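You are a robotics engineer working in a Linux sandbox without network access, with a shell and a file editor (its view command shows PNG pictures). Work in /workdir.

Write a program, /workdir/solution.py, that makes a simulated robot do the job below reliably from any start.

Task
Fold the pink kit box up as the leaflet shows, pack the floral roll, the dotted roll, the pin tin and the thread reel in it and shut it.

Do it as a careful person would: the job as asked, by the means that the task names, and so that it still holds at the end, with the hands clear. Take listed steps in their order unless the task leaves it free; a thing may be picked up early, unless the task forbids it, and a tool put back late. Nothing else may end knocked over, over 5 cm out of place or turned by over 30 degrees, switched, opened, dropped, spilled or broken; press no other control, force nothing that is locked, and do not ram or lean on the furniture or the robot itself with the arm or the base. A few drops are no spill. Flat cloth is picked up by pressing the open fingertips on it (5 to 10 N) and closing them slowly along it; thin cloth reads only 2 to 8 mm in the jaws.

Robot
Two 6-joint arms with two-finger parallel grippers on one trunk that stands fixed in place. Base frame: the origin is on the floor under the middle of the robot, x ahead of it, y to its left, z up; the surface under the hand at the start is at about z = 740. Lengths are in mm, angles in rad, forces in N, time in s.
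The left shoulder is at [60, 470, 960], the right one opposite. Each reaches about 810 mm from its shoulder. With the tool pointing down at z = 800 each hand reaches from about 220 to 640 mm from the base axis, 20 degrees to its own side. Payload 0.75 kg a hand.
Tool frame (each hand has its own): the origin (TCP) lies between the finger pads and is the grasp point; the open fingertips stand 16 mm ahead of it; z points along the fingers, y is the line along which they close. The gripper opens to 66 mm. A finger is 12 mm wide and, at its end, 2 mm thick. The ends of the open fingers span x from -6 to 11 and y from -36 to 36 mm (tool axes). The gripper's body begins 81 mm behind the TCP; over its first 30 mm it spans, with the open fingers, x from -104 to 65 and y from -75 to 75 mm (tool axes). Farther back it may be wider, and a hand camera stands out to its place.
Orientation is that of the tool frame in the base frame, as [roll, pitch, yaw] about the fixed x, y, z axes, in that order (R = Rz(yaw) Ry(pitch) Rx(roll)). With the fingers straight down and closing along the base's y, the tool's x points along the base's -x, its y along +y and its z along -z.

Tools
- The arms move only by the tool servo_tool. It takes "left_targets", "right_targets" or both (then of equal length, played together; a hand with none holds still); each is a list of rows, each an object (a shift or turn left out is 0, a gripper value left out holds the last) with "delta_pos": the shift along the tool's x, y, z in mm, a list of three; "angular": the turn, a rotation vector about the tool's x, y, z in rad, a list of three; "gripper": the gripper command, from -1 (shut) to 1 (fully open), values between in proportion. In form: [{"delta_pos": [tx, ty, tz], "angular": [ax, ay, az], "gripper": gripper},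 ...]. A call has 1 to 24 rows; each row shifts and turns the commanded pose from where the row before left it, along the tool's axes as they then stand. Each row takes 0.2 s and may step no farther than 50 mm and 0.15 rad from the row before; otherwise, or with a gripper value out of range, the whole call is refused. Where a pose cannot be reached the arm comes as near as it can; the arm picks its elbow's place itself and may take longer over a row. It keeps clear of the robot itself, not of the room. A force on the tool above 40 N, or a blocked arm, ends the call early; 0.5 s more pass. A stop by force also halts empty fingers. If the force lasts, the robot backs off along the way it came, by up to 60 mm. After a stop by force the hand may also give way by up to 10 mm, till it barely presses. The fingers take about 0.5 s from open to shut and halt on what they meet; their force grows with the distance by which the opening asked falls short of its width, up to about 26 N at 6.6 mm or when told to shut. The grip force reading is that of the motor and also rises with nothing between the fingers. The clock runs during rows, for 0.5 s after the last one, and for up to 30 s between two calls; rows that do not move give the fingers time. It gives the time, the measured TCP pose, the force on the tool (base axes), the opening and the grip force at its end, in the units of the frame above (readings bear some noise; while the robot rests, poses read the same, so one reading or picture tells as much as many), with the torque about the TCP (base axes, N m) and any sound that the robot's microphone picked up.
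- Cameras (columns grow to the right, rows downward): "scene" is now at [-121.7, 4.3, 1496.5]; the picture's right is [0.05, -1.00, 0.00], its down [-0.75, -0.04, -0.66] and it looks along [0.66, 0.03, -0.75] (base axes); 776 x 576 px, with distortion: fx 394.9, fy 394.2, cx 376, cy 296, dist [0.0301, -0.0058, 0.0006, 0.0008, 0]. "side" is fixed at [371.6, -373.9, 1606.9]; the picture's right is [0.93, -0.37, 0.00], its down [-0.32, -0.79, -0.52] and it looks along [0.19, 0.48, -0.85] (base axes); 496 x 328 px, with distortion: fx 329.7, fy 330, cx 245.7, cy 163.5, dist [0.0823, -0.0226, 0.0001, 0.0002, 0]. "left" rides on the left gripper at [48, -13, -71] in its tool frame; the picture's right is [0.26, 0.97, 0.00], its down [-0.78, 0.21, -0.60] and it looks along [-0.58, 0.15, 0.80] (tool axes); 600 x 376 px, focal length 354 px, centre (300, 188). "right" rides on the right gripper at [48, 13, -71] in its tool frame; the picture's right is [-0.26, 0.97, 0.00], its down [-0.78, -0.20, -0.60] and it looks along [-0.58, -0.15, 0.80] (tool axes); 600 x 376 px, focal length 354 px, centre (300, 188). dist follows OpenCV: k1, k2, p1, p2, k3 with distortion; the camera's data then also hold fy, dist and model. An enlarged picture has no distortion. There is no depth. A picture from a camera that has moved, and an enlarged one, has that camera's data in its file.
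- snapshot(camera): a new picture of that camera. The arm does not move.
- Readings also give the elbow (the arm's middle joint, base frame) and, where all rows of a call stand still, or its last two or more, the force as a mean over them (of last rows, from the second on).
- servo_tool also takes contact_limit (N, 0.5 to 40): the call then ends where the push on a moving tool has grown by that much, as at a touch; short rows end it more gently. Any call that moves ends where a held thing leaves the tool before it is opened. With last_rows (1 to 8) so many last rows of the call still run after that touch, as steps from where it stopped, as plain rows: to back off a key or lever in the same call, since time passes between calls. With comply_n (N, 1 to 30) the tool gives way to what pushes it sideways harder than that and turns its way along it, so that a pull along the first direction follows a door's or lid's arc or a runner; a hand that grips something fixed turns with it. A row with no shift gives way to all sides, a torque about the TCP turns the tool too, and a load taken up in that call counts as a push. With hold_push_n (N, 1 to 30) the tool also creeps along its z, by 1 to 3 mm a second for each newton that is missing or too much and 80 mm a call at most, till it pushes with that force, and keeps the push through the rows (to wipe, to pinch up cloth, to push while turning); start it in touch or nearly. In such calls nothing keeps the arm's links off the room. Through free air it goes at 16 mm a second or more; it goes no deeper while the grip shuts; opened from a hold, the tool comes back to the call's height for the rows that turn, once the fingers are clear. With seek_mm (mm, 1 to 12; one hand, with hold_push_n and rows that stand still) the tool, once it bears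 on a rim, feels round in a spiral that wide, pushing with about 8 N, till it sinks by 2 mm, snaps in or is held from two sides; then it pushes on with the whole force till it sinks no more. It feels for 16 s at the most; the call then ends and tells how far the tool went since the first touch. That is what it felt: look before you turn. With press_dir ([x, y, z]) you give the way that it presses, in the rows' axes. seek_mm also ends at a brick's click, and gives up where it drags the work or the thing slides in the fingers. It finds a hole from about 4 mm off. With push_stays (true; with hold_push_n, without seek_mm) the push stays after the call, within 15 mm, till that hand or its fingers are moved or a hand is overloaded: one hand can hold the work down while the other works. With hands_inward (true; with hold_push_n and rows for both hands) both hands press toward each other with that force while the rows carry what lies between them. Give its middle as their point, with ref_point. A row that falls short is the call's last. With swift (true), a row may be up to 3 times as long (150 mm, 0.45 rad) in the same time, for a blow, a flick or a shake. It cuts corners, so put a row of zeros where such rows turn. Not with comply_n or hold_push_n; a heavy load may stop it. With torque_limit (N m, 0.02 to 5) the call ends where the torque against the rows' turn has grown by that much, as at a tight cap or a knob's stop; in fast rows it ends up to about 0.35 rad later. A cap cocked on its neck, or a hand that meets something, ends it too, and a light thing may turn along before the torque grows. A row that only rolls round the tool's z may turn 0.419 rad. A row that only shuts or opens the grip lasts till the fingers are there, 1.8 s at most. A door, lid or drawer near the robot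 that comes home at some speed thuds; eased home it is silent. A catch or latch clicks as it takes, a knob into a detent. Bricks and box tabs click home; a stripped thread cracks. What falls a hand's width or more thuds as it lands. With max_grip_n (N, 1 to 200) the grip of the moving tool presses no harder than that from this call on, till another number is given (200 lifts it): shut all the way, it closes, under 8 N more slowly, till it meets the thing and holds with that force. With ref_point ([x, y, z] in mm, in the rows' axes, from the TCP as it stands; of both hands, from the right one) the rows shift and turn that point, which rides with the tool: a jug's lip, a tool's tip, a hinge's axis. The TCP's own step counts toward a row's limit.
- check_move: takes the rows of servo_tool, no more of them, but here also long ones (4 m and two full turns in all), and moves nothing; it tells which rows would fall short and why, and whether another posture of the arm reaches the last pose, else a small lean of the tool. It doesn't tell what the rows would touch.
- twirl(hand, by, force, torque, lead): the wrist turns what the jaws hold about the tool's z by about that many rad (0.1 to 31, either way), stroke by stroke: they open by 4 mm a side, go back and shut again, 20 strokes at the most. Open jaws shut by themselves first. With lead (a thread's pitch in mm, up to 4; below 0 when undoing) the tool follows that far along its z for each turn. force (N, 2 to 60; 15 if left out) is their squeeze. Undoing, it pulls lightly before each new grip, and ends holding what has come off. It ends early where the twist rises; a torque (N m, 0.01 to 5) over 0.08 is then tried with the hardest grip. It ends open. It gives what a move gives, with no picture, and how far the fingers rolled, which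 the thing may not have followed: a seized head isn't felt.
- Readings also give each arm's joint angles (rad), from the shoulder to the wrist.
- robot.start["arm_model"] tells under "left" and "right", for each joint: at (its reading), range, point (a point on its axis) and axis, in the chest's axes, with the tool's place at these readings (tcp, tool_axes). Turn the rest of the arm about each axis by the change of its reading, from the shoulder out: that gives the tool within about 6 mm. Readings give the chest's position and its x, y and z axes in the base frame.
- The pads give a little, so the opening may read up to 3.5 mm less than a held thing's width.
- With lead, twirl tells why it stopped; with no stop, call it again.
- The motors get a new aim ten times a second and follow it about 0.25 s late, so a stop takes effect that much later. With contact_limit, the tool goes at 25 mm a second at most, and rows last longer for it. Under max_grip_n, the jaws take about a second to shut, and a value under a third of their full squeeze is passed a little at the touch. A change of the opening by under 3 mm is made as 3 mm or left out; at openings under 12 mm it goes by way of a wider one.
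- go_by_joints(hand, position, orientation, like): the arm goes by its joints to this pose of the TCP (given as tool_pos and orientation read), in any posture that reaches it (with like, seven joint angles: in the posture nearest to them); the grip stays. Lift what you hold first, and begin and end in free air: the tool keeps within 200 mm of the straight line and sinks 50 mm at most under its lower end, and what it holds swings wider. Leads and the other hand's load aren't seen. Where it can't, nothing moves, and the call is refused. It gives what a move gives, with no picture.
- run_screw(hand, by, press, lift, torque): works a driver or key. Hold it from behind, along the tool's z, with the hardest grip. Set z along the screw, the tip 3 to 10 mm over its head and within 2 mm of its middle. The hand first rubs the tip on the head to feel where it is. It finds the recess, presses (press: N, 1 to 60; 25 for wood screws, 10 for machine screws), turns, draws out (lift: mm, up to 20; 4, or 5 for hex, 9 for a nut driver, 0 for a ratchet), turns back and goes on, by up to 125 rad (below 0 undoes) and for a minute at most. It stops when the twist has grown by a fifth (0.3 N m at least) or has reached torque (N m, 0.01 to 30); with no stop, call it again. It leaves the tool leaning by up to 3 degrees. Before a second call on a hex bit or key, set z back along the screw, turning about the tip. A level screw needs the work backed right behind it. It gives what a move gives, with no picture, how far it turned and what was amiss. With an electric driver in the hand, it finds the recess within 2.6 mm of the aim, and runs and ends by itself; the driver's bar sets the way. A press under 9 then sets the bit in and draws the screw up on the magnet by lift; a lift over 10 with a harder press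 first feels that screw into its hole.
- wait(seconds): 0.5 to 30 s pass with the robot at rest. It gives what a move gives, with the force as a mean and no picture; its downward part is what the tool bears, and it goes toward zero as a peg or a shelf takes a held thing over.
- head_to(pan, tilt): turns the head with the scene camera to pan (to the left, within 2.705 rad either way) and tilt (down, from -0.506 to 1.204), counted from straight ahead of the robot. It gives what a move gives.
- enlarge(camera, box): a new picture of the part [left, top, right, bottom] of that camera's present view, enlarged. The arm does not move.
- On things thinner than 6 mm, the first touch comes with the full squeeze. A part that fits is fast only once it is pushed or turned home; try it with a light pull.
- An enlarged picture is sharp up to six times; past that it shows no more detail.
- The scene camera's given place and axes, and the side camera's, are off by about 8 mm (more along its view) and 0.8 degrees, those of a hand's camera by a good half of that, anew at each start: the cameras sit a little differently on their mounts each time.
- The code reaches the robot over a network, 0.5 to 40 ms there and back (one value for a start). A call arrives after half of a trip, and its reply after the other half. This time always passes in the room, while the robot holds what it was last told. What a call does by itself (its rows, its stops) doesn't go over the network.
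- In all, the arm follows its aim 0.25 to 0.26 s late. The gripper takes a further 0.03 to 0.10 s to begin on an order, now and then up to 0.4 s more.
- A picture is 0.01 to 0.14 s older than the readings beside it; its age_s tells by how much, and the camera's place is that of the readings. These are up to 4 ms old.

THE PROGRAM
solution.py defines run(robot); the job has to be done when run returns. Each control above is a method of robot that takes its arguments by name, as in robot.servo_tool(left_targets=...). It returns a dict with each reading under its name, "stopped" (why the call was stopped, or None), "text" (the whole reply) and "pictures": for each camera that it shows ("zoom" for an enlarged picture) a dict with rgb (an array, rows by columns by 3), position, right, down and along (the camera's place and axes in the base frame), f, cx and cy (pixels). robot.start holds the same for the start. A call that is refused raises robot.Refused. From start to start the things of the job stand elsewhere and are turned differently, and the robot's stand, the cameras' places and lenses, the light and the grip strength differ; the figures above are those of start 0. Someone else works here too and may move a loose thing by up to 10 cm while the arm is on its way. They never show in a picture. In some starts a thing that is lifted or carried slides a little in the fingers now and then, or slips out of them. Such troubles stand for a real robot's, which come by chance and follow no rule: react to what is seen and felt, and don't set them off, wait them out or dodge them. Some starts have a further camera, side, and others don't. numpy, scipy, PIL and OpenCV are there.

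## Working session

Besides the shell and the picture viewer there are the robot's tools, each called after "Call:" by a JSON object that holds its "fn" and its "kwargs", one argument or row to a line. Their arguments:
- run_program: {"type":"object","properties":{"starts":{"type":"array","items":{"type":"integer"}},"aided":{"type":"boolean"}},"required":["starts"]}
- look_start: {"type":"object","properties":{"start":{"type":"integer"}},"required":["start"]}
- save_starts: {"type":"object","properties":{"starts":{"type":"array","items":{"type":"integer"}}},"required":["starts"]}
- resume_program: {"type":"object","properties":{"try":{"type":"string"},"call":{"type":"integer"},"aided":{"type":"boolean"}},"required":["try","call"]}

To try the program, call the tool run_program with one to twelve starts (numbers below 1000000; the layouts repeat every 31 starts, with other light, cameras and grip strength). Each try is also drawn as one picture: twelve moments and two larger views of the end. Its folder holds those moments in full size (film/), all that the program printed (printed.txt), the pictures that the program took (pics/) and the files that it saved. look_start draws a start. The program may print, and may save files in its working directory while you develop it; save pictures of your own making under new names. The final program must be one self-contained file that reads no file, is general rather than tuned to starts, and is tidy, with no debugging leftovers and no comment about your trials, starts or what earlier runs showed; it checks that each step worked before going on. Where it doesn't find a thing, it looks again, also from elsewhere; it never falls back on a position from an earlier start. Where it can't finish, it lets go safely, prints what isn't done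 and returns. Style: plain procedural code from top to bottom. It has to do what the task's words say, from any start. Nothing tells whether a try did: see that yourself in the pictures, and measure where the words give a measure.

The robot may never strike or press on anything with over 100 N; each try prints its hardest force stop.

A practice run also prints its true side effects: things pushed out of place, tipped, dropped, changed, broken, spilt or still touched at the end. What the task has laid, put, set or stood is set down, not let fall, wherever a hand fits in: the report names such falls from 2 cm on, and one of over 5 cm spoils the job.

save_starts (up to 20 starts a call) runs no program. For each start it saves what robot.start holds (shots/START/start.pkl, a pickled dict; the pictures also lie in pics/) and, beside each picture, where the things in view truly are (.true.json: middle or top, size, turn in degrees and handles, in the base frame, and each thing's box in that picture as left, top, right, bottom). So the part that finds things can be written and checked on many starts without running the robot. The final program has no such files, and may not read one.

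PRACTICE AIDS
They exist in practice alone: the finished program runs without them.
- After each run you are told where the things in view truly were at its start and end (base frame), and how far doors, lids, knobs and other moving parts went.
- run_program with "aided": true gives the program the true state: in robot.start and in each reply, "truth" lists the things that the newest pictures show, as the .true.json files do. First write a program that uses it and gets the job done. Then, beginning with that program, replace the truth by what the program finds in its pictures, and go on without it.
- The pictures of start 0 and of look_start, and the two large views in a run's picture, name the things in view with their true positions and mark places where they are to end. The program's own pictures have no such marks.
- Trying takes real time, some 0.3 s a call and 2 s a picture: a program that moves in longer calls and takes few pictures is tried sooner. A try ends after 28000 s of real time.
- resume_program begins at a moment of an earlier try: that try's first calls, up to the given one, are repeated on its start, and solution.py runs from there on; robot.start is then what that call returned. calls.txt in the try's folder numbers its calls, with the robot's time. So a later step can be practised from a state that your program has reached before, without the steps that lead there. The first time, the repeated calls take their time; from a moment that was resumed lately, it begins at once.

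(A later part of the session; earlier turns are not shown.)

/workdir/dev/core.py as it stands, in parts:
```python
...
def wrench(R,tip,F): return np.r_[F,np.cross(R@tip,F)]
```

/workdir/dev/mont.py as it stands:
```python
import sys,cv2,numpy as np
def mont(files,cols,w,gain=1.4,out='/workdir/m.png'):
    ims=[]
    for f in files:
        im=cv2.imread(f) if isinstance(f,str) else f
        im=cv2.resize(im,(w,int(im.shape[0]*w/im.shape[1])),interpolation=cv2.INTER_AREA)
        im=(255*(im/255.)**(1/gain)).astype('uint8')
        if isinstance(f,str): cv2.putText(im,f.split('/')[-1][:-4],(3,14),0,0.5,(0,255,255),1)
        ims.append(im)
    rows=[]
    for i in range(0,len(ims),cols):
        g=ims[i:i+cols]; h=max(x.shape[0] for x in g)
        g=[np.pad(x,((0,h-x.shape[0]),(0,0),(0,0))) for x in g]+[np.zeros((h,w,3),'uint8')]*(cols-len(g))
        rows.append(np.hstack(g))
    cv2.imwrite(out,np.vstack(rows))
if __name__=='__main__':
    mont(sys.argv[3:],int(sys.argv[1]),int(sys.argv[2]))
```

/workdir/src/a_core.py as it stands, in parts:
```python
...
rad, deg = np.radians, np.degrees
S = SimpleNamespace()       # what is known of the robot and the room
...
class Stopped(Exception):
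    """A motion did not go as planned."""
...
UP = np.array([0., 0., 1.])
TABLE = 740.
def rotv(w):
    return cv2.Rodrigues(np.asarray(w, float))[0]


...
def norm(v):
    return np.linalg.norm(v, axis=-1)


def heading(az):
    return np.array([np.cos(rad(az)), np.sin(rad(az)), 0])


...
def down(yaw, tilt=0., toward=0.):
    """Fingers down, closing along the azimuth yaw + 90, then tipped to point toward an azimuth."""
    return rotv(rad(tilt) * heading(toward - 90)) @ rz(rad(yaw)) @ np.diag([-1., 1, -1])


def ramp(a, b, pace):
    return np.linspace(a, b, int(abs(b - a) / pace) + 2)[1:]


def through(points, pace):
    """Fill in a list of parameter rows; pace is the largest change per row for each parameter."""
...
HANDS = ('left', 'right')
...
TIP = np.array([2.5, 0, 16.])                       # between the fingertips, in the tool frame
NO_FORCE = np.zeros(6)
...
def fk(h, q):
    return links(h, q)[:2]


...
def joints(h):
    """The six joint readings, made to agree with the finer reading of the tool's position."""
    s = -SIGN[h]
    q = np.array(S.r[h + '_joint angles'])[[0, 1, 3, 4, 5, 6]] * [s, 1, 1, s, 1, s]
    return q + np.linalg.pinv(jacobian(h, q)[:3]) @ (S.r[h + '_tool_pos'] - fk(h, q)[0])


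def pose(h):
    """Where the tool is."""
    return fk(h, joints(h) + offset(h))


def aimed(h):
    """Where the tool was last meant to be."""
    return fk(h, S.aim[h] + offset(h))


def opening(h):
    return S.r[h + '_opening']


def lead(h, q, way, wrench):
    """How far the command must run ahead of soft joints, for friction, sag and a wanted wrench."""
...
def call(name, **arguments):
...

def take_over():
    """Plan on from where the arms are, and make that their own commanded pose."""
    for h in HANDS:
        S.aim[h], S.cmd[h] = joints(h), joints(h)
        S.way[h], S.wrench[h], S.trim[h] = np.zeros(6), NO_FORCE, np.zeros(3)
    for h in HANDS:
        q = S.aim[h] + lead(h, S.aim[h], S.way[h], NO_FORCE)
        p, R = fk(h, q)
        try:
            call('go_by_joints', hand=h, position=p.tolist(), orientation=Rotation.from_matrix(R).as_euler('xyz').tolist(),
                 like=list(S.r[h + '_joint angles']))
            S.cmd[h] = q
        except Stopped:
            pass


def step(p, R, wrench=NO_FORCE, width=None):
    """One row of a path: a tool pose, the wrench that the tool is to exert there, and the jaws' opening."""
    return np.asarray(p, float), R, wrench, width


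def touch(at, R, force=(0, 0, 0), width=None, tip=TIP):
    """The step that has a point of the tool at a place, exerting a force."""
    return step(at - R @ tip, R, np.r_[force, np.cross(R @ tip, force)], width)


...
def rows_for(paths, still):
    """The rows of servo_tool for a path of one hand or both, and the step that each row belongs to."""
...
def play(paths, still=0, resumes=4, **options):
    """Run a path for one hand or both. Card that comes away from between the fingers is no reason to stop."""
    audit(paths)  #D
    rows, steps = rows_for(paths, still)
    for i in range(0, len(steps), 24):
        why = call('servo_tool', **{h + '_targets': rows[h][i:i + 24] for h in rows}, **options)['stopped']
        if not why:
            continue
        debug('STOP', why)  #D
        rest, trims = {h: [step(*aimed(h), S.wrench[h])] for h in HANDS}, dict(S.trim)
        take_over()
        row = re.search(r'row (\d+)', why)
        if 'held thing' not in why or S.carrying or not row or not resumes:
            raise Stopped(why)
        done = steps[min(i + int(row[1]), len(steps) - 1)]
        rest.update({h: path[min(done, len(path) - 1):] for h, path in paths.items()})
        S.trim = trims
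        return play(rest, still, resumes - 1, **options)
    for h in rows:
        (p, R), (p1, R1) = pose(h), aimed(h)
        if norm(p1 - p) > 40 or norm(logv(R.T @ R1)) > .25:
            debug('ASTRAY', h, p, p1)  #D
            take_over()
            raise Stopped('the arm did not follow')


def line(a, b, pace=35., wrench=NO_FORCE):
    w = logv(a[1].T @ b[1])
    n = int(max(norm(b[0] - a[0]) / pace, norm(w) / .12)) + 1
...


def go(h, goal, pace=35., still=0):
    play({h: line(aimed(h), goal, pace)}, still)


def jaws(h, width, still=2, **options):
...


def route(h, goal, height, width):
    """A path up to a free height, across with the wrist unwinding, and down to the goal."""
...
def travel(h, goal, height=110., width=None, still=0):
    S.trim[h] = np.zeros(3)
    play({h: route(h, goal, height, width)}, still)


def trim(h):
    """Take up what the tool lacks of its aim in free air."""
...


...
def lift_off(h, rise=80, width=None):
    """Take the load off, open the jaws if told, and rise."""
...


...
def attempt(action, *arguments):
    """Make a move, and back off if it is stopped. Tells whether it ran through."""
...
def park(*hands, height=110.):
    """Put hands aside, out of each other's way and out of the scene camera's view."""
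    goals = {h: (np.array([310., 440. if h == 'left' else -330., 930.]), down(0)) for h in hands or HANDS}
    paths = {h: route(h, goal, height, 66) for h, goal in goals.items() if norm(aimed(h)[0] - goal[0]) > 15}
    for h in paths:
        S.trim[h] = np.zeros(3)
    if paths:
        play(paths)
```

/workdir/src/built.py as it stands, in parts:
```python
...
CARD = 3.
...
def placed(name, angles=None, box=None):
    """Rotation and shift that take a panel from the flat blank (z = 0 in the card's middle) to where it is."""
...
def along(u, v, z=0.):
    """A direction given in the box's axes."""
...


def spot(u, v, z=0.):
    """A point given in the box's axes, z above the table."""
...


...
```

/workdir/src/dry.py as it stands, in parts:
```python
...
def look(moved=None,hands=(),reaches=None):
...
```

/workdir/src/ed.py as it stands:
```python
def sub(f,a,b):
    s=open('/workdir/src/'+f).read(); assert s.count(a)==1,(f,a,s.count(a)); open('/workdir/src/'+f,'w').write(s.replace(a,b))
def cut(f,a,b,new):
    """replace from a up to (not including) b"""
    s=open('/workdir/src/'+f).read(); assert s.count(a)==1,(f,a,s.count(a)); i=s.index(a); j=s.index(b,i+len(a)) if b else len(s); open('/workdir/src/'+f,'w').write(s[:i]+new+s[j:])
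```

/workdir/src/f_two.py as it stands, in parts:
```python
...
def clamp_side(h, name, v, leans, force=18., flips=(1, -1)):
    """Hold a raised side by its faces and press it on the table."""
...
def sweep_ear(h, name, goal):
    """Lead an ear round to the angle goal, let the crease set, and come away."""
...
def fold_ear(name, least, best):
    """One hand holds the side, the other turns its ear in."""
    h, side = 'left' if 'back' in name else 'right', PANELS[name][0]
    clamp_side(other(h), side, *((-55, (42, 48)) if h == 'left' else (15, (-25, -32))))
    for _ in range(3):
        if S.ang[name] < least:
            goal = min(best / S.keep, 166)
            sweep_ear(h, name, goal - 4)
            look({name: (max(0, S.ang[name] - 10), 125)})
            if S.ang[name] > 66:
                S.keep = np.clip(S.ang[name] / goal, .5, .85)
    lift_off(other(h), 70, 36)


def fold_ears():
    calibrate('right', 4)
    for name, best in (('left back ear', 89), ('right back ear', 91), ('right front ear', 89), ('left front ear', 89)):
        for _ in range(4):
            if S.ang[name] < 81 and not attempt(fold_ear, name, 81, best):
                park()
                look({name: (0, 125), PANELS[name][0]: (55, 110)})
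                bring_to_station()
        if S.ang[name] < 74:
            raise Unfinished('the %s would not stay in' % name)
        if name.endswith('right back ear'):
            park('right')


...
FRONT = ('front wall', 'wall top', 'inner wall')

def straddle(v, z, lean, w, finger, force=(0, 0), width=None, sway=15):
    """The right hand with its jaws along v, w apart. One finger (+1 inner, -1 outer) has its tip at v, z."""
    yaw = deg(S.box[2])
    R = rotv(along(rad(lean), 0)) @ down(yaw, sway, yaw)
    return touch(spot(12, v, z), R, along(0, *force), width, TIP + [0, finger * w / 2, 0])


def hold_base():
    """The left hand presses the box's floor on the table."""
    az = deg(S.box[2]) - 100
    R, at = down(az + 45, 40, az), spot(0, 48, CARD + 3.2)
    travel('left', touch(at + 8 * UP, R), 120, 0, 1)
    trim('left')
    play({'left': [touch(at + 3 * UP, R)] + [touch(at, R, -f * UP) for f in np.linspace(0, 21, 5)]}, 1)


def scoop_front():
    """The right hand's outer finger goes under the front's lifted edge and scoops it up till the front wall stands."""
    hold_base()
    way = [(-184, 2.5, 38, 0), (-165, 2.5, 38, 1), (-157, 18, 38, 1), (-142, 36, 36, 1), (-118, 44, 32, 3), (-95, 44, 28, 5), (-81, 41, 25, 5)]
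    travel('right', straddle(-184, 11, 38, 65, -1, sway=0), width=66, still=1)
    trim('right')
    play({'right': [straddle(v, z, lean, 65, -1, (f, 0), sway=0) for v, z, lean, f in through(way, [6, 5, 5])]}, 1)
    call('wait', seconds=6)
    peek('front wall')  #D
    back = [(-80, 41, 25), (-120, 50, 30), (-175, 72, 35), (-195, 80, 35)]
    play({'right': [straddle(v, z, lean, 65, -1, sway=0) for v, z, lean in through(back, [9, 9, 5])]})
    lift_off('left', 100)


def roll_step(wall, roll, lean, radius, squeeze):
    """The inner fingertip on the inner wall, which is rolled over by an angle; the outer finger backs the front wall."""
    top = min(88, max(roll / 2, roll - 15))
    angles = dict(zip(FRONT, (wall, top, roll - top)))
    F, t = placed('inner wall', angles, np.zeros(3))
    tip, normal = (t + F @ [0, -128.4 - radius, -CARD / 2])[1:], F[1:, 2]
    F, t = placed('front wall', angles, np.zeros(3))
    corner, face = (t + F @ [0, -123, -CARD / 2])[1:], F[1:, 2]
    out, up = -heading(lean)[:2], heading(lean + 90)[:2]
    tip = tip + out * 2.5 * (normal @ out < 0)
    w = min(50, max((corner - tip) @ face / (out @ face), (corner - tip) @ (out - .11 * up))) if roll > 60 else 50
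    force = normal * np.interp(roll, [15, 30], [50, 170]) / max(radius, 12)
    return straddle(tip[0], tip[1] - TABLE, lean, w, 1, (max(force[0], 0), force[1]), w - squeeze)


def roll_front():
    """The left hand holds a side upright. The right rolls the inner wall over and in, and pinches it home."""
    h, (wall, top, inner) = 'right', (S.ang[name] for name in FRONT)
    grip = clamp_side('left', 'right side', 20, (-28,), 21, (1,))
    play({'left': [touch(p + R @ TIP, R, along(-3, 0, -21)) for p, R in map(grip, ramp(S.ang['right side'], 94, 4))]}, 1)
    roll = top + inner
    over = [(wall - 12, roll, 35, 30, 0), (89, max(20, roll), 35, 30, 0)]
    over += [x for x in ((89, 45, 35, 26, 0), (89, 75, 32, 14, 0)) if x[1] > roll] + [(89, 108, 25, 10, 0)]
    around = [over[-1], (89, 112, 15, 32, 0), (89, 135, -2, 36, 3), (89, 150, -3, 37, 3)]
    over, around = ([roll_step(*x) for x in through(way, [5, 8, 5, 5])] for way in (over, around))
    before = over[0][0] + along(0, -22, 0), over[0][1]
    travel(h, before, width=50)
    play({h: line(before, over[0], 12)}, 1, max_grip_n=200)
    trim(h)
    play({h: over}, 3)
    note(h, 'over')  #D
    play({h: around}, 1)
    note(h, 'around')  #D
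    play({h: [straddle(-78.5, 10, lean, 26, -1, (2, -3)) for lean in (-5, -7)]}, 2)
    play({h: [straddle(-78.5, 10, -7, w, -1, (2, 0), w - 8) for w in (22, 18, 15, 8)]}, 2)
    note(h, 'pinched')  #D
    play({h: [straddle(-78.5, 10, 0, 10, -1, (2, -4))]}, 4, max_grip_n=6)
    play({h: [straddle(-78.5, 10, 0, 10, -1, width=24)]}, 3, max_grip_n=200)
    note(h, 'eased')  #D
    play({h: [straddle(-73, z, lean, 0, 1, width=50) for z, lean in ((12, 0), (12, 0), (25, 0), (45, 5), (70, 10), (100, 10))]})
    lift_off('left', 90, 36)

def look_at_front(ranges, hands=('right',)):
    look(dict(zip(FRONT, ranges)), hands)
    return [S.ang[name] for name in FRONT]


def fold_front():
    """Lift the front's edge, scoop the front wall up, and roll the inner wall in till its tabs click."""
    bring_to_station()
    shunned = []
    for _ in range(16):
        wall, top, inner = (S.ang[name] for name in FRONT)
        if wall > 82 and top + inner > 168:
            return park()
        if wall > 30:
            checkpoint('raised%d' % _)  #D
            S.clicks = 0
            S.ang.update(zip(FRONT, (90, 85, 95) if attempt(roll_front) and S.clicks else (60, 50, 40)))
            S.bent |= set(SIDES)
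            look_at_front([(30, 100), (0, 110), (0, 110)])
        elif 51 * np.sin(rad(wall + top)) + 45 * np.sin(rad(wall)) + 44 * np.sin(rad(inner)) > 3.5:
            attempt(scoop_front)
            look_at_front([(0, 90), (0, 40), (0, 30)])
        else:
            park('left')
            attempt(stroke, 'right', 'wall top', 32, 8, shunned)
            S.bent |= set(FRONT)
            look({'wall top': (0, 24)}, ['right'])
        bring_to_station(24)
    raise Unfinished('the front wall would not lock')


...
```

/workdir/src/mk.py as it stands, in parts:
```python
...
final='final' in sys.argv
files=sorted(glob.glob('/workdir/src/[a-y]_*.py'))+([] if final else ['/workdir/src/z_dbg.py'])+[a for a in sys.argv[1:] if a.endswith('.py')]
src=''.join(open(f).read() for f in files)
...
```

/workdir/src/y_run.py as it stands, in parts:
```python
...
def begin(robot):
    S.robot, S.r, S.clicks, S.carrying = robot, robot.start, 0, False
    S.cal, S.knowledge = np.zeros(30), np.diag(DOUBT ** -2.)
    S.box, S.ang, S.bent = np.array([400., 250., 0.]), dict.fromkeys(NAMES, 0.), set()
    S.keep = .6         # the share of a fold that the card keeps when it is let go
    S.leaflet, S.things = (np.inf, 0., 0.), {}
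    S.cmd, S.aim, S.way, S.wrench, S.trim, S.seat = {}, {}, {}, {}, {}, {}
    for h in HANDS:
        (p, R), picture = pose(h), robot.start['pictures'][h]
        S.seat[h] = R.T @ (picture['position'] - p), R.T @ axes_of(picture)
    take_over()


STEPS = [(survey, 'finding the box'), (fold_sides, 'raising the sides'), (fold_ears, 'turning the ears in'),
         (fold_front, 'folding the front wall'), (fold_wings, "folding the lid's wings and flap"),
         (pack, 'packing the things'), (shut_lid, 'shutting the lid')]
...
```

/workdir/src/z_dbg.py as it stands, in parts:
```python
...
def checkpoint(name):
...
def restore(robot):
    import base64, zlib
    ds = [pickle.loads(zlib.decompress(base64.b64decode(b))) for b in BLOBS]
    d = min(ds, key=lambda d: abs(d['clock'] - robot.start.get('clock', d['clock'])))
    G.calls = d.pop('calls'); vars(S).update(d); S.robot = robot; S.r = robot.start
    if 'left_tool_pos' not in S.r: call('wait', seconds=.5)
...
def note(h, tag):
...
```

```bash
cd /workdir/src; python3 - <<'EOF'
from ed import *
cut('f_two.py', "def straddle(", "def hold_base", '''def straddle(v, z, lean, w, finger, force=(0, 0), width=None):
    """The right hand with its jaws along v, w apart. One finger (+1 inner, -1 outer) has its tip at v, z."""
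    yaw = deg(S.box[2])
    R = rotv(along(rad(lean), 0)) @ down(yaw, np.interp(lean, [6, 28], [30, 0]), yaw)
    return touch(spot(0, v, z), R, along(0, *force), width, TIP + [0, finger * w / 2, 0])


''')
sub('f_two.py', "straddle(-184, 11, 38, 65, -1, sway=0)", "straddle(-184, 11, 38, 65, -1)")
sub('f_two.py', "(f, 0), sway=0)", "(f, 0))")
sub('f_two.py', "65, -1, sway=0) for", "65, -1) for")
sub('f_two.py', "(-95, 44, 28, 5), (-81, 41, 25, 5)]", "(-95, 44, 29, 5), (-81, 41, 28, 5)]")
sub('f_two.py', "back = [(-80, 41, 25),", "back = [(-80, 41, 28),")
cut('f_two.py', "def roll_step(", "def look_at_front", '''def roll_step(wall, roll, lean, radius, squeeze):
    """The inner fingertip on the inner wall, which is rolled over by an angle; the outer finger backs the front wall."""
    top = min(66, roll / 2)
    angles = dict(zip(FRONT, (wall, top, roll - top)))
    F, t = placed('inner wall', angles, np.zeros(3))
    tip, normal = (t + F @ [0, -128.4 - radius, -CARD / 2])[1:], F[1:, 2]
    F, t = placed('front wall', angles, np.zeros(3))
    corner, face = (t + F @ [0, -123, -CARD / 2])[1:], F[1:, 2]
    out, up = -heading(lean)[:2], heading(lean + 90)[:2]
    tip = tip + out * 2.5 * (normal @ out < 0)
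    w = min(56, max((corner - tip) @ face / (out @ face), (corner - tip) @ (out - .11 * up))) if roll > 50 else 56
    force = normal * np.interp(roll, [15, 30, 120], [50, 150, 250]) / radius
    return straddle(tip[0], tip[1] - TABLE, lean, w, 1, (max(force[0], 0), force[1]), w - squeeze)


def pinch(lean, w=10, width=None):
    """The right hand's jaws low down round the double wall."""
    return straddle(-78.5, 15, lean, w, -1, (2, 0), width)


def roll_in():
    """The left hand holds a side upright, as a stop for the front wall. The right rolls the inner wall over and pinches it in."""
    h, wall, roll = 'right', S.ang['front wall'], S.ang['wall top'] + S.ang['inner wall']
    grip = clamp_side('left', 'right side', 20, (-28,), 21, (1,))
    play({'left': [touch(p + R @ TIP, R, along(-3, 0, -21)) for p, R in map(grip, ramp(S.ang['right side'], 94, 4))]}, 1)
    way = [(89, 60, 35, 35, 0), (89, 90, 35, 36, 0), (89, 120, 25, 36, 2), (89, 150, 5, 35, 3)]
    if roll < 60:
        way = [(wall - 12, roll, 35, 30, 0), (89, max(20, roll), 35, 32, 0)] + way
        first = roll_step(*way[0])
        path = line((first[0] + along(0, -22, 0), first[1]), first, 8)
    else:
        way = [(89, min(roll, 115), 32, 36, 0)] + way[2:]
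        path = [straddle(v, 26, 42, 65, -1, (6 * (v > -100), 0), 65) for v in ramp(-150, -79, 6)]
        path += line(path[-1], roll_step(*way[0]), 4, path[-1][2])
    travel(h, path[0], width=path[0][3] or 56, still=1)
    trim(h)
    play({h: path + [roll_step(*x) for x in through(way, [5, 8, 5, 5])]}, 1, max_grip_n=200)
    note(h, 'rolled')  #D
    play({h: [pinch(lean, 26) for lean in (0, -5)]}, 1)
    play({h: [pinch(lean, w, w - 8) for lean, w in ((-3, 22), (0, 18), (2, 15), (2, 8))]}, 2)
    for _ in range(4):
        note(h, 'pinched')  #D
        if opening(h) < 11:
            return
        play({h: [pinch(lean, opening(h)) for lean in (-3, -7, -2, 3, 7)]}, 2)
    raise Stopped('the inner wall sticks')


def on_wall_top(v, z, force=0):
    """The left hand's shut fingers over the wall top, beside the right hand; their lower edge ends at v, z."""
    yaw = deg(S.box[2])
    return touch(spot(82, v, z), down(yaw + 78, 43, yaw - 102), -force * UP, 0, TIP - [5, 0, 0])


def lock_front():
    """The left hand presses on the wall top while the right eases its pinch, till the tabs click into their slots."""
    S.clicks = 0
    roll_in()
    lift_off('left', 45, 36)
    p, R = pose('right')
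    S.box[:2] += (along(0, 1) * (along(0, 1) @ (p + R @ TIP - spot(0, -73.2))))[:2]
    S.trim['left'] = np.zeros(3)
    play({'left': line(aimed('left'), on_wall_top(-68, 62), 25) + [on_wall_top(-68, 62)] * 2}, 1)
    trim('left')
    for v in (-68, -70.5, -66):
        play({'left': [on_wall_top(v, 54)] + [on_wall_top(v, 47, force) for force in (4, 12, 20, 26)]}, 1)
        note('left', 'pressed')  #D
        play({'right': [pinch(-4)]}, 1)
        for force in (14, 6):
            play({'right': [pinch(-4)]}, 3, max_grip_n=force)
        note('right', 'eased')  #D
        if not S.clicks:
            jaws('right', 0, 3, max_grip_n=200)
        play({'left': [on_wall_top(v, 47, force) for force in (16, 6, 0)] + [on_wall_top(v, 58)]})
        if S.clicks:
            break
        play({'right': [pinch(2)]}, 1)
    go('left', (aimed('left')[0] + along(0, 20, 30), aimed('left')[1]))
    go('left', (aimed('left')[0] + along(-20, 150, 30), aimed('left')[1]))
    play({'right': [pinch(0, 10, 40)]}, 2, max_grip_n=200)
    play({'right': [straddle(-73, z, 0, 0, 1) for z in (25, 45, 70, 100)]})


''')
cut('f_two.py', "            S.clicks = 0\n", "            S.bent", "            S.ang.update(zip(FRONT, (90, 85, 95) if attempt(lock_front) and S.clicks else (55, 42, 60)))\n")
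sub('f_two.py', '''            goal = min(best / S.keep, 166)
            sweep_ear(h, name, goal - 4)
            look({name: (max(0, S.ang[name] - 10), 125)})
            if S.ang[name] > 66:
                S.keep = np.clip(S.ang[name] / goal, .5, .85)
''', '''            sweep_ear(h, name, min(goal, 160))
            S.ang[name] = best
            look({name: (0, 125)}, HANDS)
            goal += np.clip(best - S.ang[name], 0, 10) * (S.ang[name] > 55)
''')
sub('f_two.py', "(15, (-25, -32))))\n", "(15, (-25, -32))))\n    goal = best / S.keep - (4 if h == 'left' else 10)\n")
sub('f_two.py', "if S.ang[name] < 81 and not attempt(fold_ear, name, 81, best):", "if S.ang[name] < 78 and not attempt(fold_ear, name, 78, best):")
sub('f_two.py', "if S.ang[name] < 74:", "if S.ang[name] < 70:")

cut('a_core.py', "def take_over(", "def step(", '''def take_over(hands=HANDS):
    """Plan on from where the arms are, and make that their own commanded pose."""
    for h in hands:
        S.aim[h], S.cmd[h] = joints(h), joints(h)
        S.way[h], S.wrench[h], S.trim[h] = np.zeros(6), NO_FORCE, np.zeros(3)
        S.adrift.discard(h)
    for h in hands:
        q = S.aim[h] + lead(h, S.aim[h], S.way[h], NO_FORCE)
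        p, R = fk(h, q)
        try:
            call('go_by_joints', hand=h, position=p.tolist(), orientation=Rotation.from_matrix(R).as_euler('xyz').tolist(),
                 like=list(S.r[h + '_joint angles']))
            S.cmd[h] = q
        except Stopped:
            pass


''')
sub('a_core.py', '''        why = call('servo_tool', **{h + '_targets': rows[h][i:i + 24] for h in rows}, **options)['stopped']
        if not why:
''', '''        reply = call('servo_tool', **{h + '_targets': rows[h][i:i + 24] for h in rows}, **options)
        why = reply['stopped']
        if 'out of reach' in reply['text']:
            S.adrift |= set(rows)
            why = why or ('the arm fell short' if i + 24 < len(steps) - still else None)
        if not why:
''')
sub('a_core.py', "        if norm(p1 - p) > 40 or", "        if norm(p1 - p) > (12 if h in S.adrift and not S.wrench[h].any() and not loaded else 40) or")
sub('a_core.py', "    rows, steps = rows_for(paths, still)\n", "    loaded = any(S.wrench[h].any() for h in paths) or S.adrift & set(paths)\n    rows, steps = rows_for(paths, still)\n")
sub('a_core.py', "(12 if h in S.adrift and not S.wrench[h].any() and not loaded else 40)", "(12 if h in S.adrift and not loaded and not S.wrench[h].any() else 40)")
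sub('a_core.py', "    S.trim[h] = np.zeros(3)\n    play({h: route(h, goal, height, width)}, still)", "    take_over(S.adrift & {h})\n    S.trim[h] = np.zeros(3)\n    play({h: route(h, goal, height, width)}, still)")
sub('a_core.py', "    goals = {h: (np.array([310.", "    take_over(S.adrift & set(hands or HANDS))\n    goals = {h: (np.array([310.")
sub('y_run.py', "    S.leaflet, S.things = (np.inf, 0., 0.), {}\n", "    S.leaflet, S.things = (np.inf, 0., 0.), {}\n    S.adrift = set()    # the hands whose commanded pose fell short of what they were told\n")
sub('z_dbg.py', "vars(S).update(d);", "d.setdefault('adrift', set()); vars(S).update(d);")
EOF
cat > x4.py <<'EOF'


def run(robot):
    restore(robot)
    take_over()
    S.station[0] = min(S.station[0], S.box[0] + 5)
    for work, _ in STEPS[FROM:]:
        work()
        checkpoint(work.__name__)
EOF
cat dry.py | head -80
```

```text
"""kinematic dry run over layouts"""
import built as B, sys, json, glob, pickle, time
from built import *
ROOM={0:(306,-420),7:(306,-420),8:(245,-290),21:(245,-290)}
class Refused(Exception): pass
W={'left':66.,'right':66.}; held={}; T=SimpleNamespace(t=0,rows=0)
def P(*a): print(*a)
def q7(h,q):
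    s=-SIGN[h]; q=q*[s,1,1,s,1,s]; return [q[0],q[1],0,q[2],q[3],q[4],q[5]]
def call(name,**a):
    G.calls+=1; T.t+=.55
    if name=='wait': T.t+=a['seconds']
    if name=='servo_tool':
        for h in HANDS:
            for r in a.get(h+'_targets',[]):
                assert norm(np.array(r['delta_pos']))<=50 and norm(np.array(r['angular']))<=.15
                if 'gripper' in r: W[h]=(r['gripper']+1)*33
        T.t+=.2*max(len(a.get(h+'_targets',[])) for h in HANDS)
        st=[f.name for f in traceback.extract_stack()]
        for h in HANDS:
            if W[h]<1 and h+'_targets' in a:
                if 'grip_card' in st: W[h]=1.8
                if 'take' in st: W[h]=THINGS[held['n']][0]-1
        if 'roll_front' in st: S.clicks+=1
    S.r={'clock':T.t,'stopped':None,**{h+'_opening':W[h] for h in HANDS},**{h+'_gripper_force':8 for h in HANDS},**{h+'_force':[0,0,0] for h in HANDS}}
    return S.r
import traceback
def audit(paths):
    st=[f.name for f in traceback.extract_stack() if 'built' in f.filename and f.name not in('play','attempt')]
    for h,path in paths.items():
        q=S.aim[h]; worst=0; jump=0; lim=9
        for x in path:
            q1=ik(h,x[0],x[1],q); jump=max(jump,abs(q1-q).max()); q=q1
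            lim=min(lim,(q-LIMITS[:,0]).min(),(LIMITS[:,1]-q).min()); worst=max(worst,norm(fk(h,q)[0]-x[0]))
        c=strain(h,path); g=gap(h,path) if len(paths)==1 else 99
        if c>=10 or g<12 or lim<.03 or worst>1 or jump>.65: P('   !!',h,'/'.join(st[-3:]),'strain %.2f gap %.0f lim %.2f err %.0f jump %.2f'%(c,g,lim,worst,jump))
def look(moved=None,hands=(),reaches=None):
    T.t+=2
    for k in moved or {}:
        a=S.ang[k]; st=[f.name for f in traceback.extract_stack()]
        if 'raise_panel' in st: S.ang[k]=31 if a<20 else 52 if a<45 else 103 if 'wing' in k else 81
        elif 'fold_ear' in st and 'ear' in k: S.ang[k]=89
        elif k=='wall top' and a==0: S.ang[k]=6
        elif k=='front wall' and a==0: S.ang[k]=53
        elif k=='back wall' and a==0: S.ang[k]=23
    return [None,None]
def take(h,name,az,lean): held['n']=name; take0(h,name,az,lean)
take0=B.take
def run1(s):
    d=pickle.load(open(f'../shots/{s}/start.pkl','rb')); th={}
    for f in glob.glob(f'../shots/{s}/pics/*.true.json'):
        for t in json.load(open(f))['things']: th[t['name']]=t
    rb=SimpleNamespace(start=d,Refused=Refused); B.joints=joints0; B.take_over=lambda:None; begin(rb)
    for h in HANDS: S.aim[h]=S.cmd[h]=joints0(h); S.way[h],S.wrench[h],S.trim[h]=np.zeros(6),NO_FORCE,np.zeros(3)
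    B.joints=lambda h:S.aim[h]; T.t=75; G.calls=35
    c=d['pictures']['scene']; S.scene=SimpleNamespace(camera='scene',p=np.array(c['position']),R=axes_of(c))
    b=th['pink kit box']; S.box=np.r_[b['centre'][:2],rad(b['yaw'])]
    S.near,S.right=ROOM.get(s,(245,-380)); S.leaflet=(680 if s not in(0,4,7,9,26) else 800,0,420)
    true={k:np.r_[th[k]['centre'][:2],th[k]['yaw']+90] for k in THINGS}
    B.find_things=lambda names:S.things.update({k:S.things.get(k,true[k]) for k in names})
    B.find_in=lambda v,n:S.things[n]
    P('=====',s,S.box[:2],deg(S.box[2])); t0=time.time()
    B.park()
    try:
        for w,_ in STEPS[1:STOP]: w()
        P('   done calls',G.calls,'t %.0f'%T.t,'cpu %.0f'%(time.time()-t0))
    except (Unfinished,Stopped) as e: P('   GAVE UP',e)
joints0=B.joints
V=[a for a in sys.argv[1:] if a.startswith('v:')]; KEYS=V[0][2:].split(',') if V else []
STOP=int(([a[2:] for a in sys.argv[1:] if a.startswith('s:')]+[9])[0])
def dbg(*a):
    if any(str(a[0]).strip().startswith(k) for k in KEYS+['FAILED']): print('  ',*a)
B.call=call; B.audit=audit; B.look=look; B.take=take; B.debug=dbg
for n in('checkpoint','peek','show','note','keep'): setattr(B,n,lambda *a:None)
B.scene_view=B.hand_view=lambda *a:None
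for s in sys.argv[1:]:
    if s.isdigit(): run1(int(s))
```

```bash
cd /workdir/src; grep -n "def lock_front\|def roll_in\|adrift" *_*.py | head -20; sed -i "s/if 'roll_front' in st: S.clicks+=1/if 'lock_front' in st: S.clicks+=1/; s/S.r={'clock':T.t,/S.r={'text':'','clock':T.t,/; s/B.take_over=lambda:None/B.take_over=lambda *a:None/" dry.py; python3 mk.py lib; python3 dry.py 0 23 28 2>&1 | tail -30
```

```text
a_core.py:236:        S.adrift.discard(h)
a_core.py:296:    loaded = any(S.wrench[h].any() for h in paths) or S.adrift & set(paths)
a_core.py:302:            S.adrift |= set(rows)
a_core.py:318:        if norm(p1 - p) > (12 if h in S.adrift and not loaded and not S.wrench[h].any() else 40) or norm(logv(R.T @ R1)) > .25:
a_core.py:349:    take_over(S.adrift & {h})
a_core.py:399:    take_over(S.adrift & set(hands or HANDS))
f_two.py:127:def roll_in():
f_two.py:161:def lock_front():
y_run.py:9:    S.adrift = set()    # the hands whose commanded pose fell short of what they were told
z_dbg.py:42:    G.calls = d.pop('calls'); d.setdefault('adrift', set()); vars(S).update(d); S.robot = robot; S.r = robot.start
===== 0 [550. 267.] 4.0
   done calls 346 t 983 cpu 9
===== 23 [433. 218.] -5.0
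   done calls 340 t 962 cpu 9
===== 28 [407. 340.] -93.0
   done calls 356 t 997 cpu 14
```

```bash
cd /workdir/src; python3 mk.py x4.py ck28_raised.pkl ck0_raised.pkl FROM=3
```

```text
(no output)
```

Call:
{"fn": "resume_program", "kwargs": {
  "try": "060_start28",
  "call": 268,
  "aided": true
}}

```text
start 28: the program ran to its end; ended at 811 s after 153 calls; force stops 5, the hardest at 52 N; side effects: none; picture: runs/067_start28/film.png
truly, at the start (base frame, mm): pink kit box middle [407.0, 340.0, 741.0], turned -93.0 degrees; floral roll middle [470.0, 33.0, 754.0], turned 46.0 degrees; pink kit box inside top [409.0, 340.0, 743.0], turned -93.0 degrees; dotted roll middle [471.0, -60.0, 754.0], turned 83.0 degrees; pin tin middle [362.0, -104.0, 750.0], turned -74.0 degrees; thread reel middle [320.0, -5.0, 757.0], turned -151.0 degrees; pink kit box front wall middle [308.0, 345.0, 741.0], turned to -0.0 degrees (shut 90.0, open 0.0); pink kit box wall top middle [282.0, 346.0, 741.0], turned to -0.0 degrees (shut 90.0, open 0.0); pink kit box inner wall middle [257.0, 347.0, 741.0], turned to 0.0 degrees (shut 90.0, open 0.0); pink kit box left front ear middle [312.0, 469.0, 741.0], turned to -0.0 degrees (shut 90.0, open 0.0); pink kit box left side middle [413.0, 464.0, 741.0], turned to 0.0 degrees (shut 90.0, open 0.0); pink kit box right front ear middle [299.0, 221.0, 741.0], turned to -0.0 degrees (shut 90.0, open 0.0); pink kit box right side middle [401.0, 216.0, 741.0], turned to 0.0 degrees (shut 90.0, open 0.0); pink kit box back wall middle [506.0, 335.0, 741.0], turned to -0.0 degrees (shut 90.0, open 0.0); pink kit box left back ear middle [512.0, 459.0, 741.0], turned to 0.0 degrees (shut 90.0, open 0.0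); pink kit box right back ear middle [500.0, 211.0, 741.0], turned to 0.0 degrees (shut 90.0, open 0.0)
truly, at the end (base frame, mm): pink kit box middle [425.0, 24.0, 742.0], turned -27.0 degrees; floral roll middle [363.0, -242.0, 754.0], turned 0.0 degrees; pink kit box inside top [425.0, 26.0, 743.0], turned -27.0 degrees; dotted roll middle [522.0, -183.0, 754.0], turned 180.0 degrees; pin tin middle [441.0, -163.0, 750.0], turned -1.0 degrees; thread reel middle [306.0, -158.0, 757.0], turned -116.0 degrees; pink kit box left lid wing middle [427.0, 242.0, 759.0], turned to 95.7 degrees (shut 90.0, open 0.0); pink kit box lid middle [511.0, 197.0, 741.0], turned to 0.0 degrees (shut 90.0, open 0.0); pink kit box lid flap middle [551.0, 277.0, 742.0], turned to 0.5 degrees (shut 90.0, open 0.0); pink kit box left back ear middle [389.0, 125.0, 764.0], turned to 86.3 degrees (shut 90.0, open 0.0); pink kit box back wall middle [469.0, 113.0, 742.0], turned to -0.0 degrees (shut 90.0, open 0.0); pink kit box right lid wing middle [614.0, 149.0, 742.0], turned to 0.3 degrees (shut 90.0, open 0.0); pink kit box right back ear middle [524.0, 55.0, 763.0], turned to 93.8 degrees (shut 90.0, open 0.0); pink kit box left side middle [333.0, 70.0, 764.0], turned to 89.0 degrees (shut 90.0, open 0.0); pink kit box right side middle [515.0, -21.0, 764.0], turned to 91.6 degrees (shut 90.0, open 0.0); pink kit box left front ear middle [326.0, -9.0, 764.0], turned to 89.6 degrees (shut 90.0, open 0.0)
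truly, parts that move: pink kit box front wall turns from 90 (shut) to 0 (open) degrees: -0 at the start, -0 to 90.7 on the way, 89.4 at the end; pink kit box wall top turns from 90 (shut) to 0 (open) degrees: -0 at the start, -0 to 86.2 on the way, 84.8 at the end; pink kit box inner wall turns from 90 (shut) to 0 (open) degrees: 0 at the start, 0 to 110.8 on the way, 94.3 at the end; pink kit box left front ear turns from 90 (shut) to 0 (open) degrees: -0 at the start, -0 to 97.8 on the way, 89.6 at the end; pink kit box left side turns from 90 (shut) to 0 (open) degrees: 0 at the start, 0 to 89.1 on the way, 89 at the end; pink kit box right front ear turns from 90 (shut) to 0 (open) degrees: -0 at the start, -0 to 91.2 on the way, 89.6 at the end; pink kit box right side turns from 90 (shut) to 0 (open) degrees: 0 at the start, 0 to 92 on the way, 91.6 at the end; pink kit box back wall turns from 90 (shut) to 0 (open) degrees: -0 at the start, -0.8 to 0.8 on the way, -0 at the end
CRASH
```

```bash
cd /workdir; cat > lg.sh <<'EOF'
#!/bin/sh
# lg.sh RUN START FROM_PATTERN [N]
grep -v -e shares -e ' lift |' -e bears -e 'TEXT.*stopped in' /workdir/runs/$1_start$2/log.txt | sed -n "/$3/,\$p" | head -${4:-60} | sed -E '/peek/ s/(Lbe|Rbe|Lfe|Rfe|Lside|Rside)=(8[4-9]|9[0-5]) ?//g' | cut -c1-190
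EOF
./lg.sh 067 28 . 120
```

```text
== raised0 done: call 270, clock 599, real 2 | front=49 top=12 inner=3 Lside=79 Lfe=88 Lbe=87 Rside=79 Rfe=95 Rbe=97
clamp right side cost 1.9 -28 1
   card 2.1 [-1.3  0.9 -1.9]
STOP stopped in row 14 (right hand): the held thing left the tool; the commanded pose is now the measured one
  TEXT c281 stopped (right hand): the held thing left the tool; the commanded pose is now the measured one
   rolled w23.1 g2 F [-1.5 -1.7  5. ] off [-1.7 -2.2 -5.7] tip [ -1.8 -67.4  13.2]
     peek c283 front=88 inner=87 top=73
   pinched w8.6 g13 F [ 0.3  1.8 -0.1] off [-2.5  3.5 -2.5] tip [ -2.6 -71.   12.6]
     peek c286 front=90 inner=111 top=69
   pressed w0.0 g17 F [ 3.9 -2.7 33.2] off [-2.  -1.6  3. ] tip [ 79.1 -73.1  53.3]
     peek c290 front=90 inner=110 top=71
  HEARD click, click
   eased w9.2 g8 F [-0.9 -3.9 -0.3] off [-1.6 -0.5 -2.1] tip [ -1.7 -74.   12.5]
     peek c294 front=90 inner=95 top=86
  c301 t647 box 378 67 -0.2 (+9 +0 -0) front=88(89) top=68(85!) inner=104(94!) Rfe=95(90!)
== fold_front done: call 302, clock 653, real 127 | front=88 top=68 inner=104 Lside=88 Lfe=88 Lbe=87 Rside=92 Rfe=95 Rbe=96
stroke left lid wing from 0 goal 137 cost 1.3 at 0
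  TEXT c306 left hand out of reach, approached as far as the arm can: row 4 (row 4: the arm would meet the robot's body; short by 4.0 mm and 0.017 rad)
   grazing -2.5
   bite 51.8 | t-2.3 w49.8 g6 l4 z34 I(-0.8 -0.2) foot 0.7
   top 44.3 | t43.4 w42.4 g10 l11 z34 I(-0.4 -0.8) foot 0.7
     peek c312 Lwg=62 
  c315 t674 box 378 67 -0.3 (+9 +0 -0) top=69(85!) Lwg=29(28)
stroke left lid wing from 29 goal 137 cost 1.3 at 0
   bite 54.9 | t-2.0 w51.7 g6 l0 z27 I(0.2 0.1) foot 0.5
   top 34.0 | t42.9 w23.9 g0 l4 z25 I(1.0 -0.6) foot 0.5
     peek c323 Lwg=116 
  c326 t692 box 377 67 -0.5 (+9 +0 -0) Lwg=60(60)
fold over left lid wing from 60 goal 163 cost 1.2 at 0
   over | t16.6 w19.7 g1 l7 z31 I(14.0 -0.6) foot 0.9
     peek c333 Lwg=132 
  c337 t722 box 392 62 -4.1 (+9 +1 -0) Lwg=74(74)
fold over left lid wing from 74 goal 172 cost 1.3 at 0
  TEXT c342 stops so far: 1, the hardest at 51 N
STOP stopped in row 9 (left hand): the force on the tool passed its limit at 51 N (the readings are from after the stop); the commanded pose is now the measured one
  TEXT c343 stops so far: 1, the hardest at 51 N
FAILED fold_over stopped in row 9 (left hand): the force on the tool passed its limit at 51 N (the readings are from after the stop); the commanded pose is now the measured one
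  c349 t736 box 403 54 -8.7 (+9 -0 +0) Lwg=80(80)
fold over left lid wing from 80 goal 172 cost 1.5 at -1
STOP stopped in row 8 (left hand): the force on the tool passed its limit at 52 N (the readings are from after the stop); the commanded pose is now the measured one
FAILED fold_over stopped in row 8 (left hand): the force on the tool passed its limit at 52 N (the readings are from after the stop); the commanded pose is now the measured one
  c361 t751 box 411 49 -13.0 (+9 +0 +0) Lwg=83(83)
fold over left lid wing from 83 goal 172 cost 1.6 at 1
STOP stopped in row 7 (left hand): the force on the tool passed its limit at 52 N (the readings are from after the stop); the commanded pose is now the measured one
FAILED fold_over stopped in row 7 (left hand): the force on the tool passed its limit at 52 N (the readings are from after the stop); the commanded pose is now the measured one
  c373 t767 box 418 39 -18.1 (+9 -1 -0) Lfe=86(90!) Lwg=86(86)
fold over left lid wing from 86 goal 172 cost 1.8 at -2
STOP stopped in row 6 (left hand): the force on the tool passed its limit at 43 N (the readings are from after the stop); the commanded pose is now the measured one
FAILED fold_over stopped in row 6 (left hand): the force on the tool passed its limit at 43 N (the readings are from after the stop); the commanded pose is now the measured one
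  c385 t782 box 431 29 -23.1 (+9 -1 -0) Lfe=85(90!) Lwg=88(88)
fold over left lid wing from 88 goal 172 cost 1.9 at 2
STOP stopped in row 5 (left hand): the force on the tool passed its limit at 43 N (the readings are from after the stop); the commanded pose is now the measured one
FAILED fold_over stopped in row 5 (left hand): the force on the tool passed its limit at 43 N (the readings are from after the stop); the commanded pose is now the measured one
  c397 t797 box 434 24 -26.4 (+9 +0 +1) Lfe=85(90!) Lwg=95(96)
stroke right lid wing from 0 goal 137 cost 10.6 at 0
FAILED stroke the right lid wing is out of reach
  c399 t797 box 434 24 -26.4 (+9 +0 +1) Lfe=79(90!) Rwg=-1(0)
stroke right lid wing from 0 goal 137 cost 10.8 at -1
FAILED stroke the right lid wing is out of reach
  c401 t797 box 434 24 -26.4 (+9 +0 +1) Lfe=77(90!) Rwg=-1(0)
stroke right lid wing from 0 goal 137 cost 10.8 at 1
FAILED stroke the right lid wing is out of reach
  c403 t797 box 434 24 -26.4 (+9 +0 +1) Lfe=78(90!) Rwg=-1(0)
stroke right lid wing from 0 goal 137 cost 11.0 at -2
FAILED stroke the right lid wing is out of reach
  c405 t797 box 434 24 -26.4 (+9 +0 +1) Lfe=78(90!) Rwg=-1(0)
stroke right lid wing from 0 goal 137 cost 11.0 at 2
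FAILED stroke the right lid wing is out of reach
  c407 t797 box 434 24 -26.4 (+9 +0 +1) Lfe=85(90!) Rwg=-1(0)
stroke right lid wing from 0 goal 137 cost 11.1 at 0
FAILED stroke the right lid wing is out of reach
  c409 t797 box 434 24 -26.4 (+9 +0 +1) Lfe=85(90!) Rwg=-1(0)
stroke right lid wing from 0 goal 137 cost 11.3 at -1
FAILED stroke the right lid wing is out of reach
  c411 t797 box 434 24 -26.4 (+9 +0 +1) Lfe=85(90!) Rwg=-1(0)
stroke right lid wing from 0 goal 137 cost 11.3 at 1
FAILED stroke the right lid wing is out of reach
  c413 t797 box 434 24 -26.4 (+9 +0 +1) Lfe=85(90!) Rwg=-1(0)
stroke right lid wing from 0 goal 137 cost 11.5 at -2
FAILED stroke the right lid wing is out of reach
  c415 t797 box 434 24 -26.4 (+9 +0 +1) Lfe=83(90!) Rwg=-1(0)
stroke right lid wing from 0 goal 137 cost 11.5 at 2
FAILED stroke the right lid wing is out of reach
  c417 t797 box 434 24 -26.4 (+9 +0 +1) Lfe=84(90!) Rwg=-1(0)
stroke right lid wing from 0 goal 137 cost 11.6 at 0
FAILED stroke the right lid wing is out of reach
  c419 t797 box 434 24 -26.4 (+9 +0 +1) Lfe=84(90!) Rwg=-1(0)
stroke right lid wing from 0 goal 137 cost 11.8 at -1
FAILED stroke the right lid wing is out of reach
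  c421 t797 box 433 24 -26.4 (+8 -0 +1) Lfe=81(90!) Rwg=-1(0)
Traceback (most recent call last):
  File "solution.py", line 1861, in g
    try: f(robot)
         ~^^^^^^^
  File "solution.py", line 1871, in run
    work()
    ~~~~^^
  File "solution.py", line 1634, in fold_wings
    raise_panel(name, 92, 100)
    ~~~~~~~~~~~^^^^^^^^^^^^^^^
  File "solution.py", line 1304, in raise_panel
    raise Unfinished('the %s would not stay up' % name)
<run_path>.Unfinished: the right lid wing would not stay up
```

```bash
cd /workdir; sed -n '/def fold_over/,/^def [a-z]*(/p' dev/k_fold.py | head -60; grep -h -A8 -i "over" runs/047_start23/printed.txt | head -40 | cut -c1-200; ls runs/067_start28/pics | awk -F_ '{print $1"_"$2}' | grep png | tr '\n' ' ' | cut -c1-700
```

```text
def fold_over(h, hinge, az, length, a, goal, hold):
    """Fold a steep panel right over. The inner fingertip stands beyond its reach; the outer one leads it down."""
    d = min(length + 5, 61 - length * np.cos(rad(a)))
    def jaw_line(x):
        tip = d + 22 * np.cos(rad(max(x, 120))) + 1.5 * np.sin(rad(x)), 22 * np.sin(rad(max(x, 120))) - 1.5 * np.cos(rad(x)) - 2.5
        t = deg(np.arctan2(tip[1], tip[0])) * min(1, (x - a) / (120 - a))
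        return t, max(edge_from_foot(length, d, x, t)[0] * (x < t + 90), np.hypot(*tip) * (x >= 120))
    way = [jaw_line(x) for x in ramp(a, goal, 6)]
    foot = hinge - heading(az) * d
    side = easier_side(h, foot, [(az, t, w) for t, w in [(0, 65)] + way[::3]])
    foot = stand_on(h, side, foot, az, 0, 65.5, PRESS)
    at = lambda t, w, width=None, press=PRESS: stance(side, foot, az, t, w, press, 0, width)
    play({h: [at(0, 65.5)] + [at(t, w, w - 2) for t, w in way]}, 2, max_grip_n=200)
    show(h, '*over', side, foot, az)
    call('wait', seconds=hold)
    show(h, '*held', side, foot, az)
    back = [at(t, w, w) for t, w in way[:np.argmax([t for t, _ in way]):-2]]
    t = 25
    path = back + [at(t, x, x) for x in ramp(back[-1][3], 65.5, 9)] + [at(t, 65.5, None, 8), at(t, 65.5, None, 0)]
    S.trim[h] = np.zeros(3)
    play({h: path + [stance(side, foot + z * UP - heading(az) * x, az, t, 65.5) for x, z in ((0, 4), (2, 12), (4, 30), (4, 60))]})
   *over | t11.8 w15.6 g0 l1 z27 I(4.3 -0.3) =80 front wall=90
   *held | t11.8 w15.6 g0 l0 z27 I(4.3 -0.3) =80 front wall=90
  -> box 381 67 0.7 Lside=89 Lback ear=93 Lfront ear=90 front wall=90 wall top=80 inner wall=99 Llid wing=103 Rside=92 Rback ear=95
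right lid wing from 0.0
   strain 1.2
   bite a=0 w=51.8 | t-3.0 w53.2 g6 l7 z23 I(2.0 -0.3) 
   squeeze | t-1.6 w48.6 g10 l7 z27 I(2.7 -0.5) 
   lift | t15.6 w47.3 g6 l10 z19 I(1.9 -0.6) 
   *stroke a=64 w=45.9 | t43.0 w39.7 g8 l9 z17 I(2.5 -0.3) =80 front wall=90
--
   *over | t11.0 w15.8 g0 l1 z22 I(0.5 -0.2) =80 front wall=90
   *held | t11.0 w15.8 g0 l-0 z23 I(0.5 -0.3) =80 front wall=90
  -> box 376 66 1.8 Lside=89 Lback ear=93 Lfront ear=90 front wall=90 wall top=80 inner wall=99 Llid wing=103 Rside=92 Rback ear=95 Rlid wing=103
lid flap from 0.2
   strain 1.1
   bite a=0 w=50.9 | t-2.8 w47.3 g5 l7 z26 I(3.3 0.2) 
   squeeze | t-1.0 w46.9 g13 l10 z28 I(3.2 0.2) 
   lift | t16.5 w45.6 g12 l11 z28 I(3.1 -0.2) 
   *stroke a=59 w=42.4 | t44.0 w41.0 g8 l12 z29 I(3.1 -0.3) =80 front wall=90 inner wall=99
--
   *over | t11.4 w17.1 g0 l-0 z25 I(5.5 -0.5) =80 Rside=92 Lside=89
   *held | t11.4 w17.1 g0 l-0 z25 I(5.6 -0.5) =80 Rside=92 Lside=89
  -> box 376 68 2.3 Lside=89 Lback ear=93 Lfront ear=90 front wall=90 wall top=80 inner wall=99 Llid wing=103 Rside=92 Rback ear=95 Rlid wing=103 lid flap=101
box 376 68 2.3 Lside=89 Lback ear=93 Lfront ear=90 front wall=90 wall top=80 inner wall=99 Llid wing=103 Rside=92 Rback ear=95 Rlid wing=103 lid flap=101
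checkpoint wings call 316
314_right.png 329_zoom.png 333_zoom.png 337_zoom.png 341_zoom.png 347_zoom.png 348_right.png 360_zoom.png 362_zoom.png 363_left.png 371_zoom.png 373_zoom.png 374_left.png 382_zoom.png 385_zoom.png 386_left.png 398_zoom.png 399_left.png 410_zoom.png 411_left.png 422_zoom.png 423_left.png 435_zoom.png 436_left.png 447_zoom.png 448_left.png 449_zoom.png 450_left.png 451_zoom.png 452_left.png 453_zoom.png 454_left.png 455_zoom.png 456_left.png 457_zoom.png 458_left.png 459_zoom.png 460_left.png 461_zoom.png 462_left.png 463_zoom.png 464_left.png 465_zoom.png 466_left.png 467_zoom.png 468_left.png 469_zoom.png 470_left.png 471_zoom.png 472_left.png 
```

```bash
cd /workdir; P=runs/067_start28/pics; python3 dev/mont.py 2 640 $P/371_zoom.png $P/382_zoom.png $P/386_left.png $P/374_left.png; grep -B14 -m1 '\*over' runs/047_start23/printed.txt | cut -c1-100
```

```text
left lid wing from 0.0
   strain 1.3
   bite a=0 w=51.8 | t-3.0 w49.2 g8 l6 z26 I(2.8 -0.3) 
   squeeze | t-0.9 w49.0 g13 l8 z28 I(2.9 -0.1) 
   lift | t16.6 w47.5 g11 l13 z27 I(3.0 -0.7) 
   *stroke a=60 w=43.9 | t44.0 w42.2 g10 l12 z29 I(2.8 -0.8) =80 front wall=90
  -> box 383 66 0.8 Lside=89 Lback ear=93 Lfront ear=90 front wall=90 wall top=80 inner wall=99 Llid
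left lid wing from 28.5
   strain 1.3
   bite a=28 w=55.0 | t-2.1 w51.5 g0 l2 z20 I(2.4 -0.2) 
   *stroke a=101 w=34.1 | t43.2 w26.8 g0 l6 z24 I(2.3 -0.8) =80 front wall=90
  -> box 382 67 0.7 Lside=89 Lback ear=93 Lfront ear=90 front wall=90 wall top=80 inner wall=99 Llid
left lid wing from 55.3
   strain 1.2
   *over | t11.8 w15.6 g0 l1 z27 I(4.3 -0.3) =80 front wall=90
```

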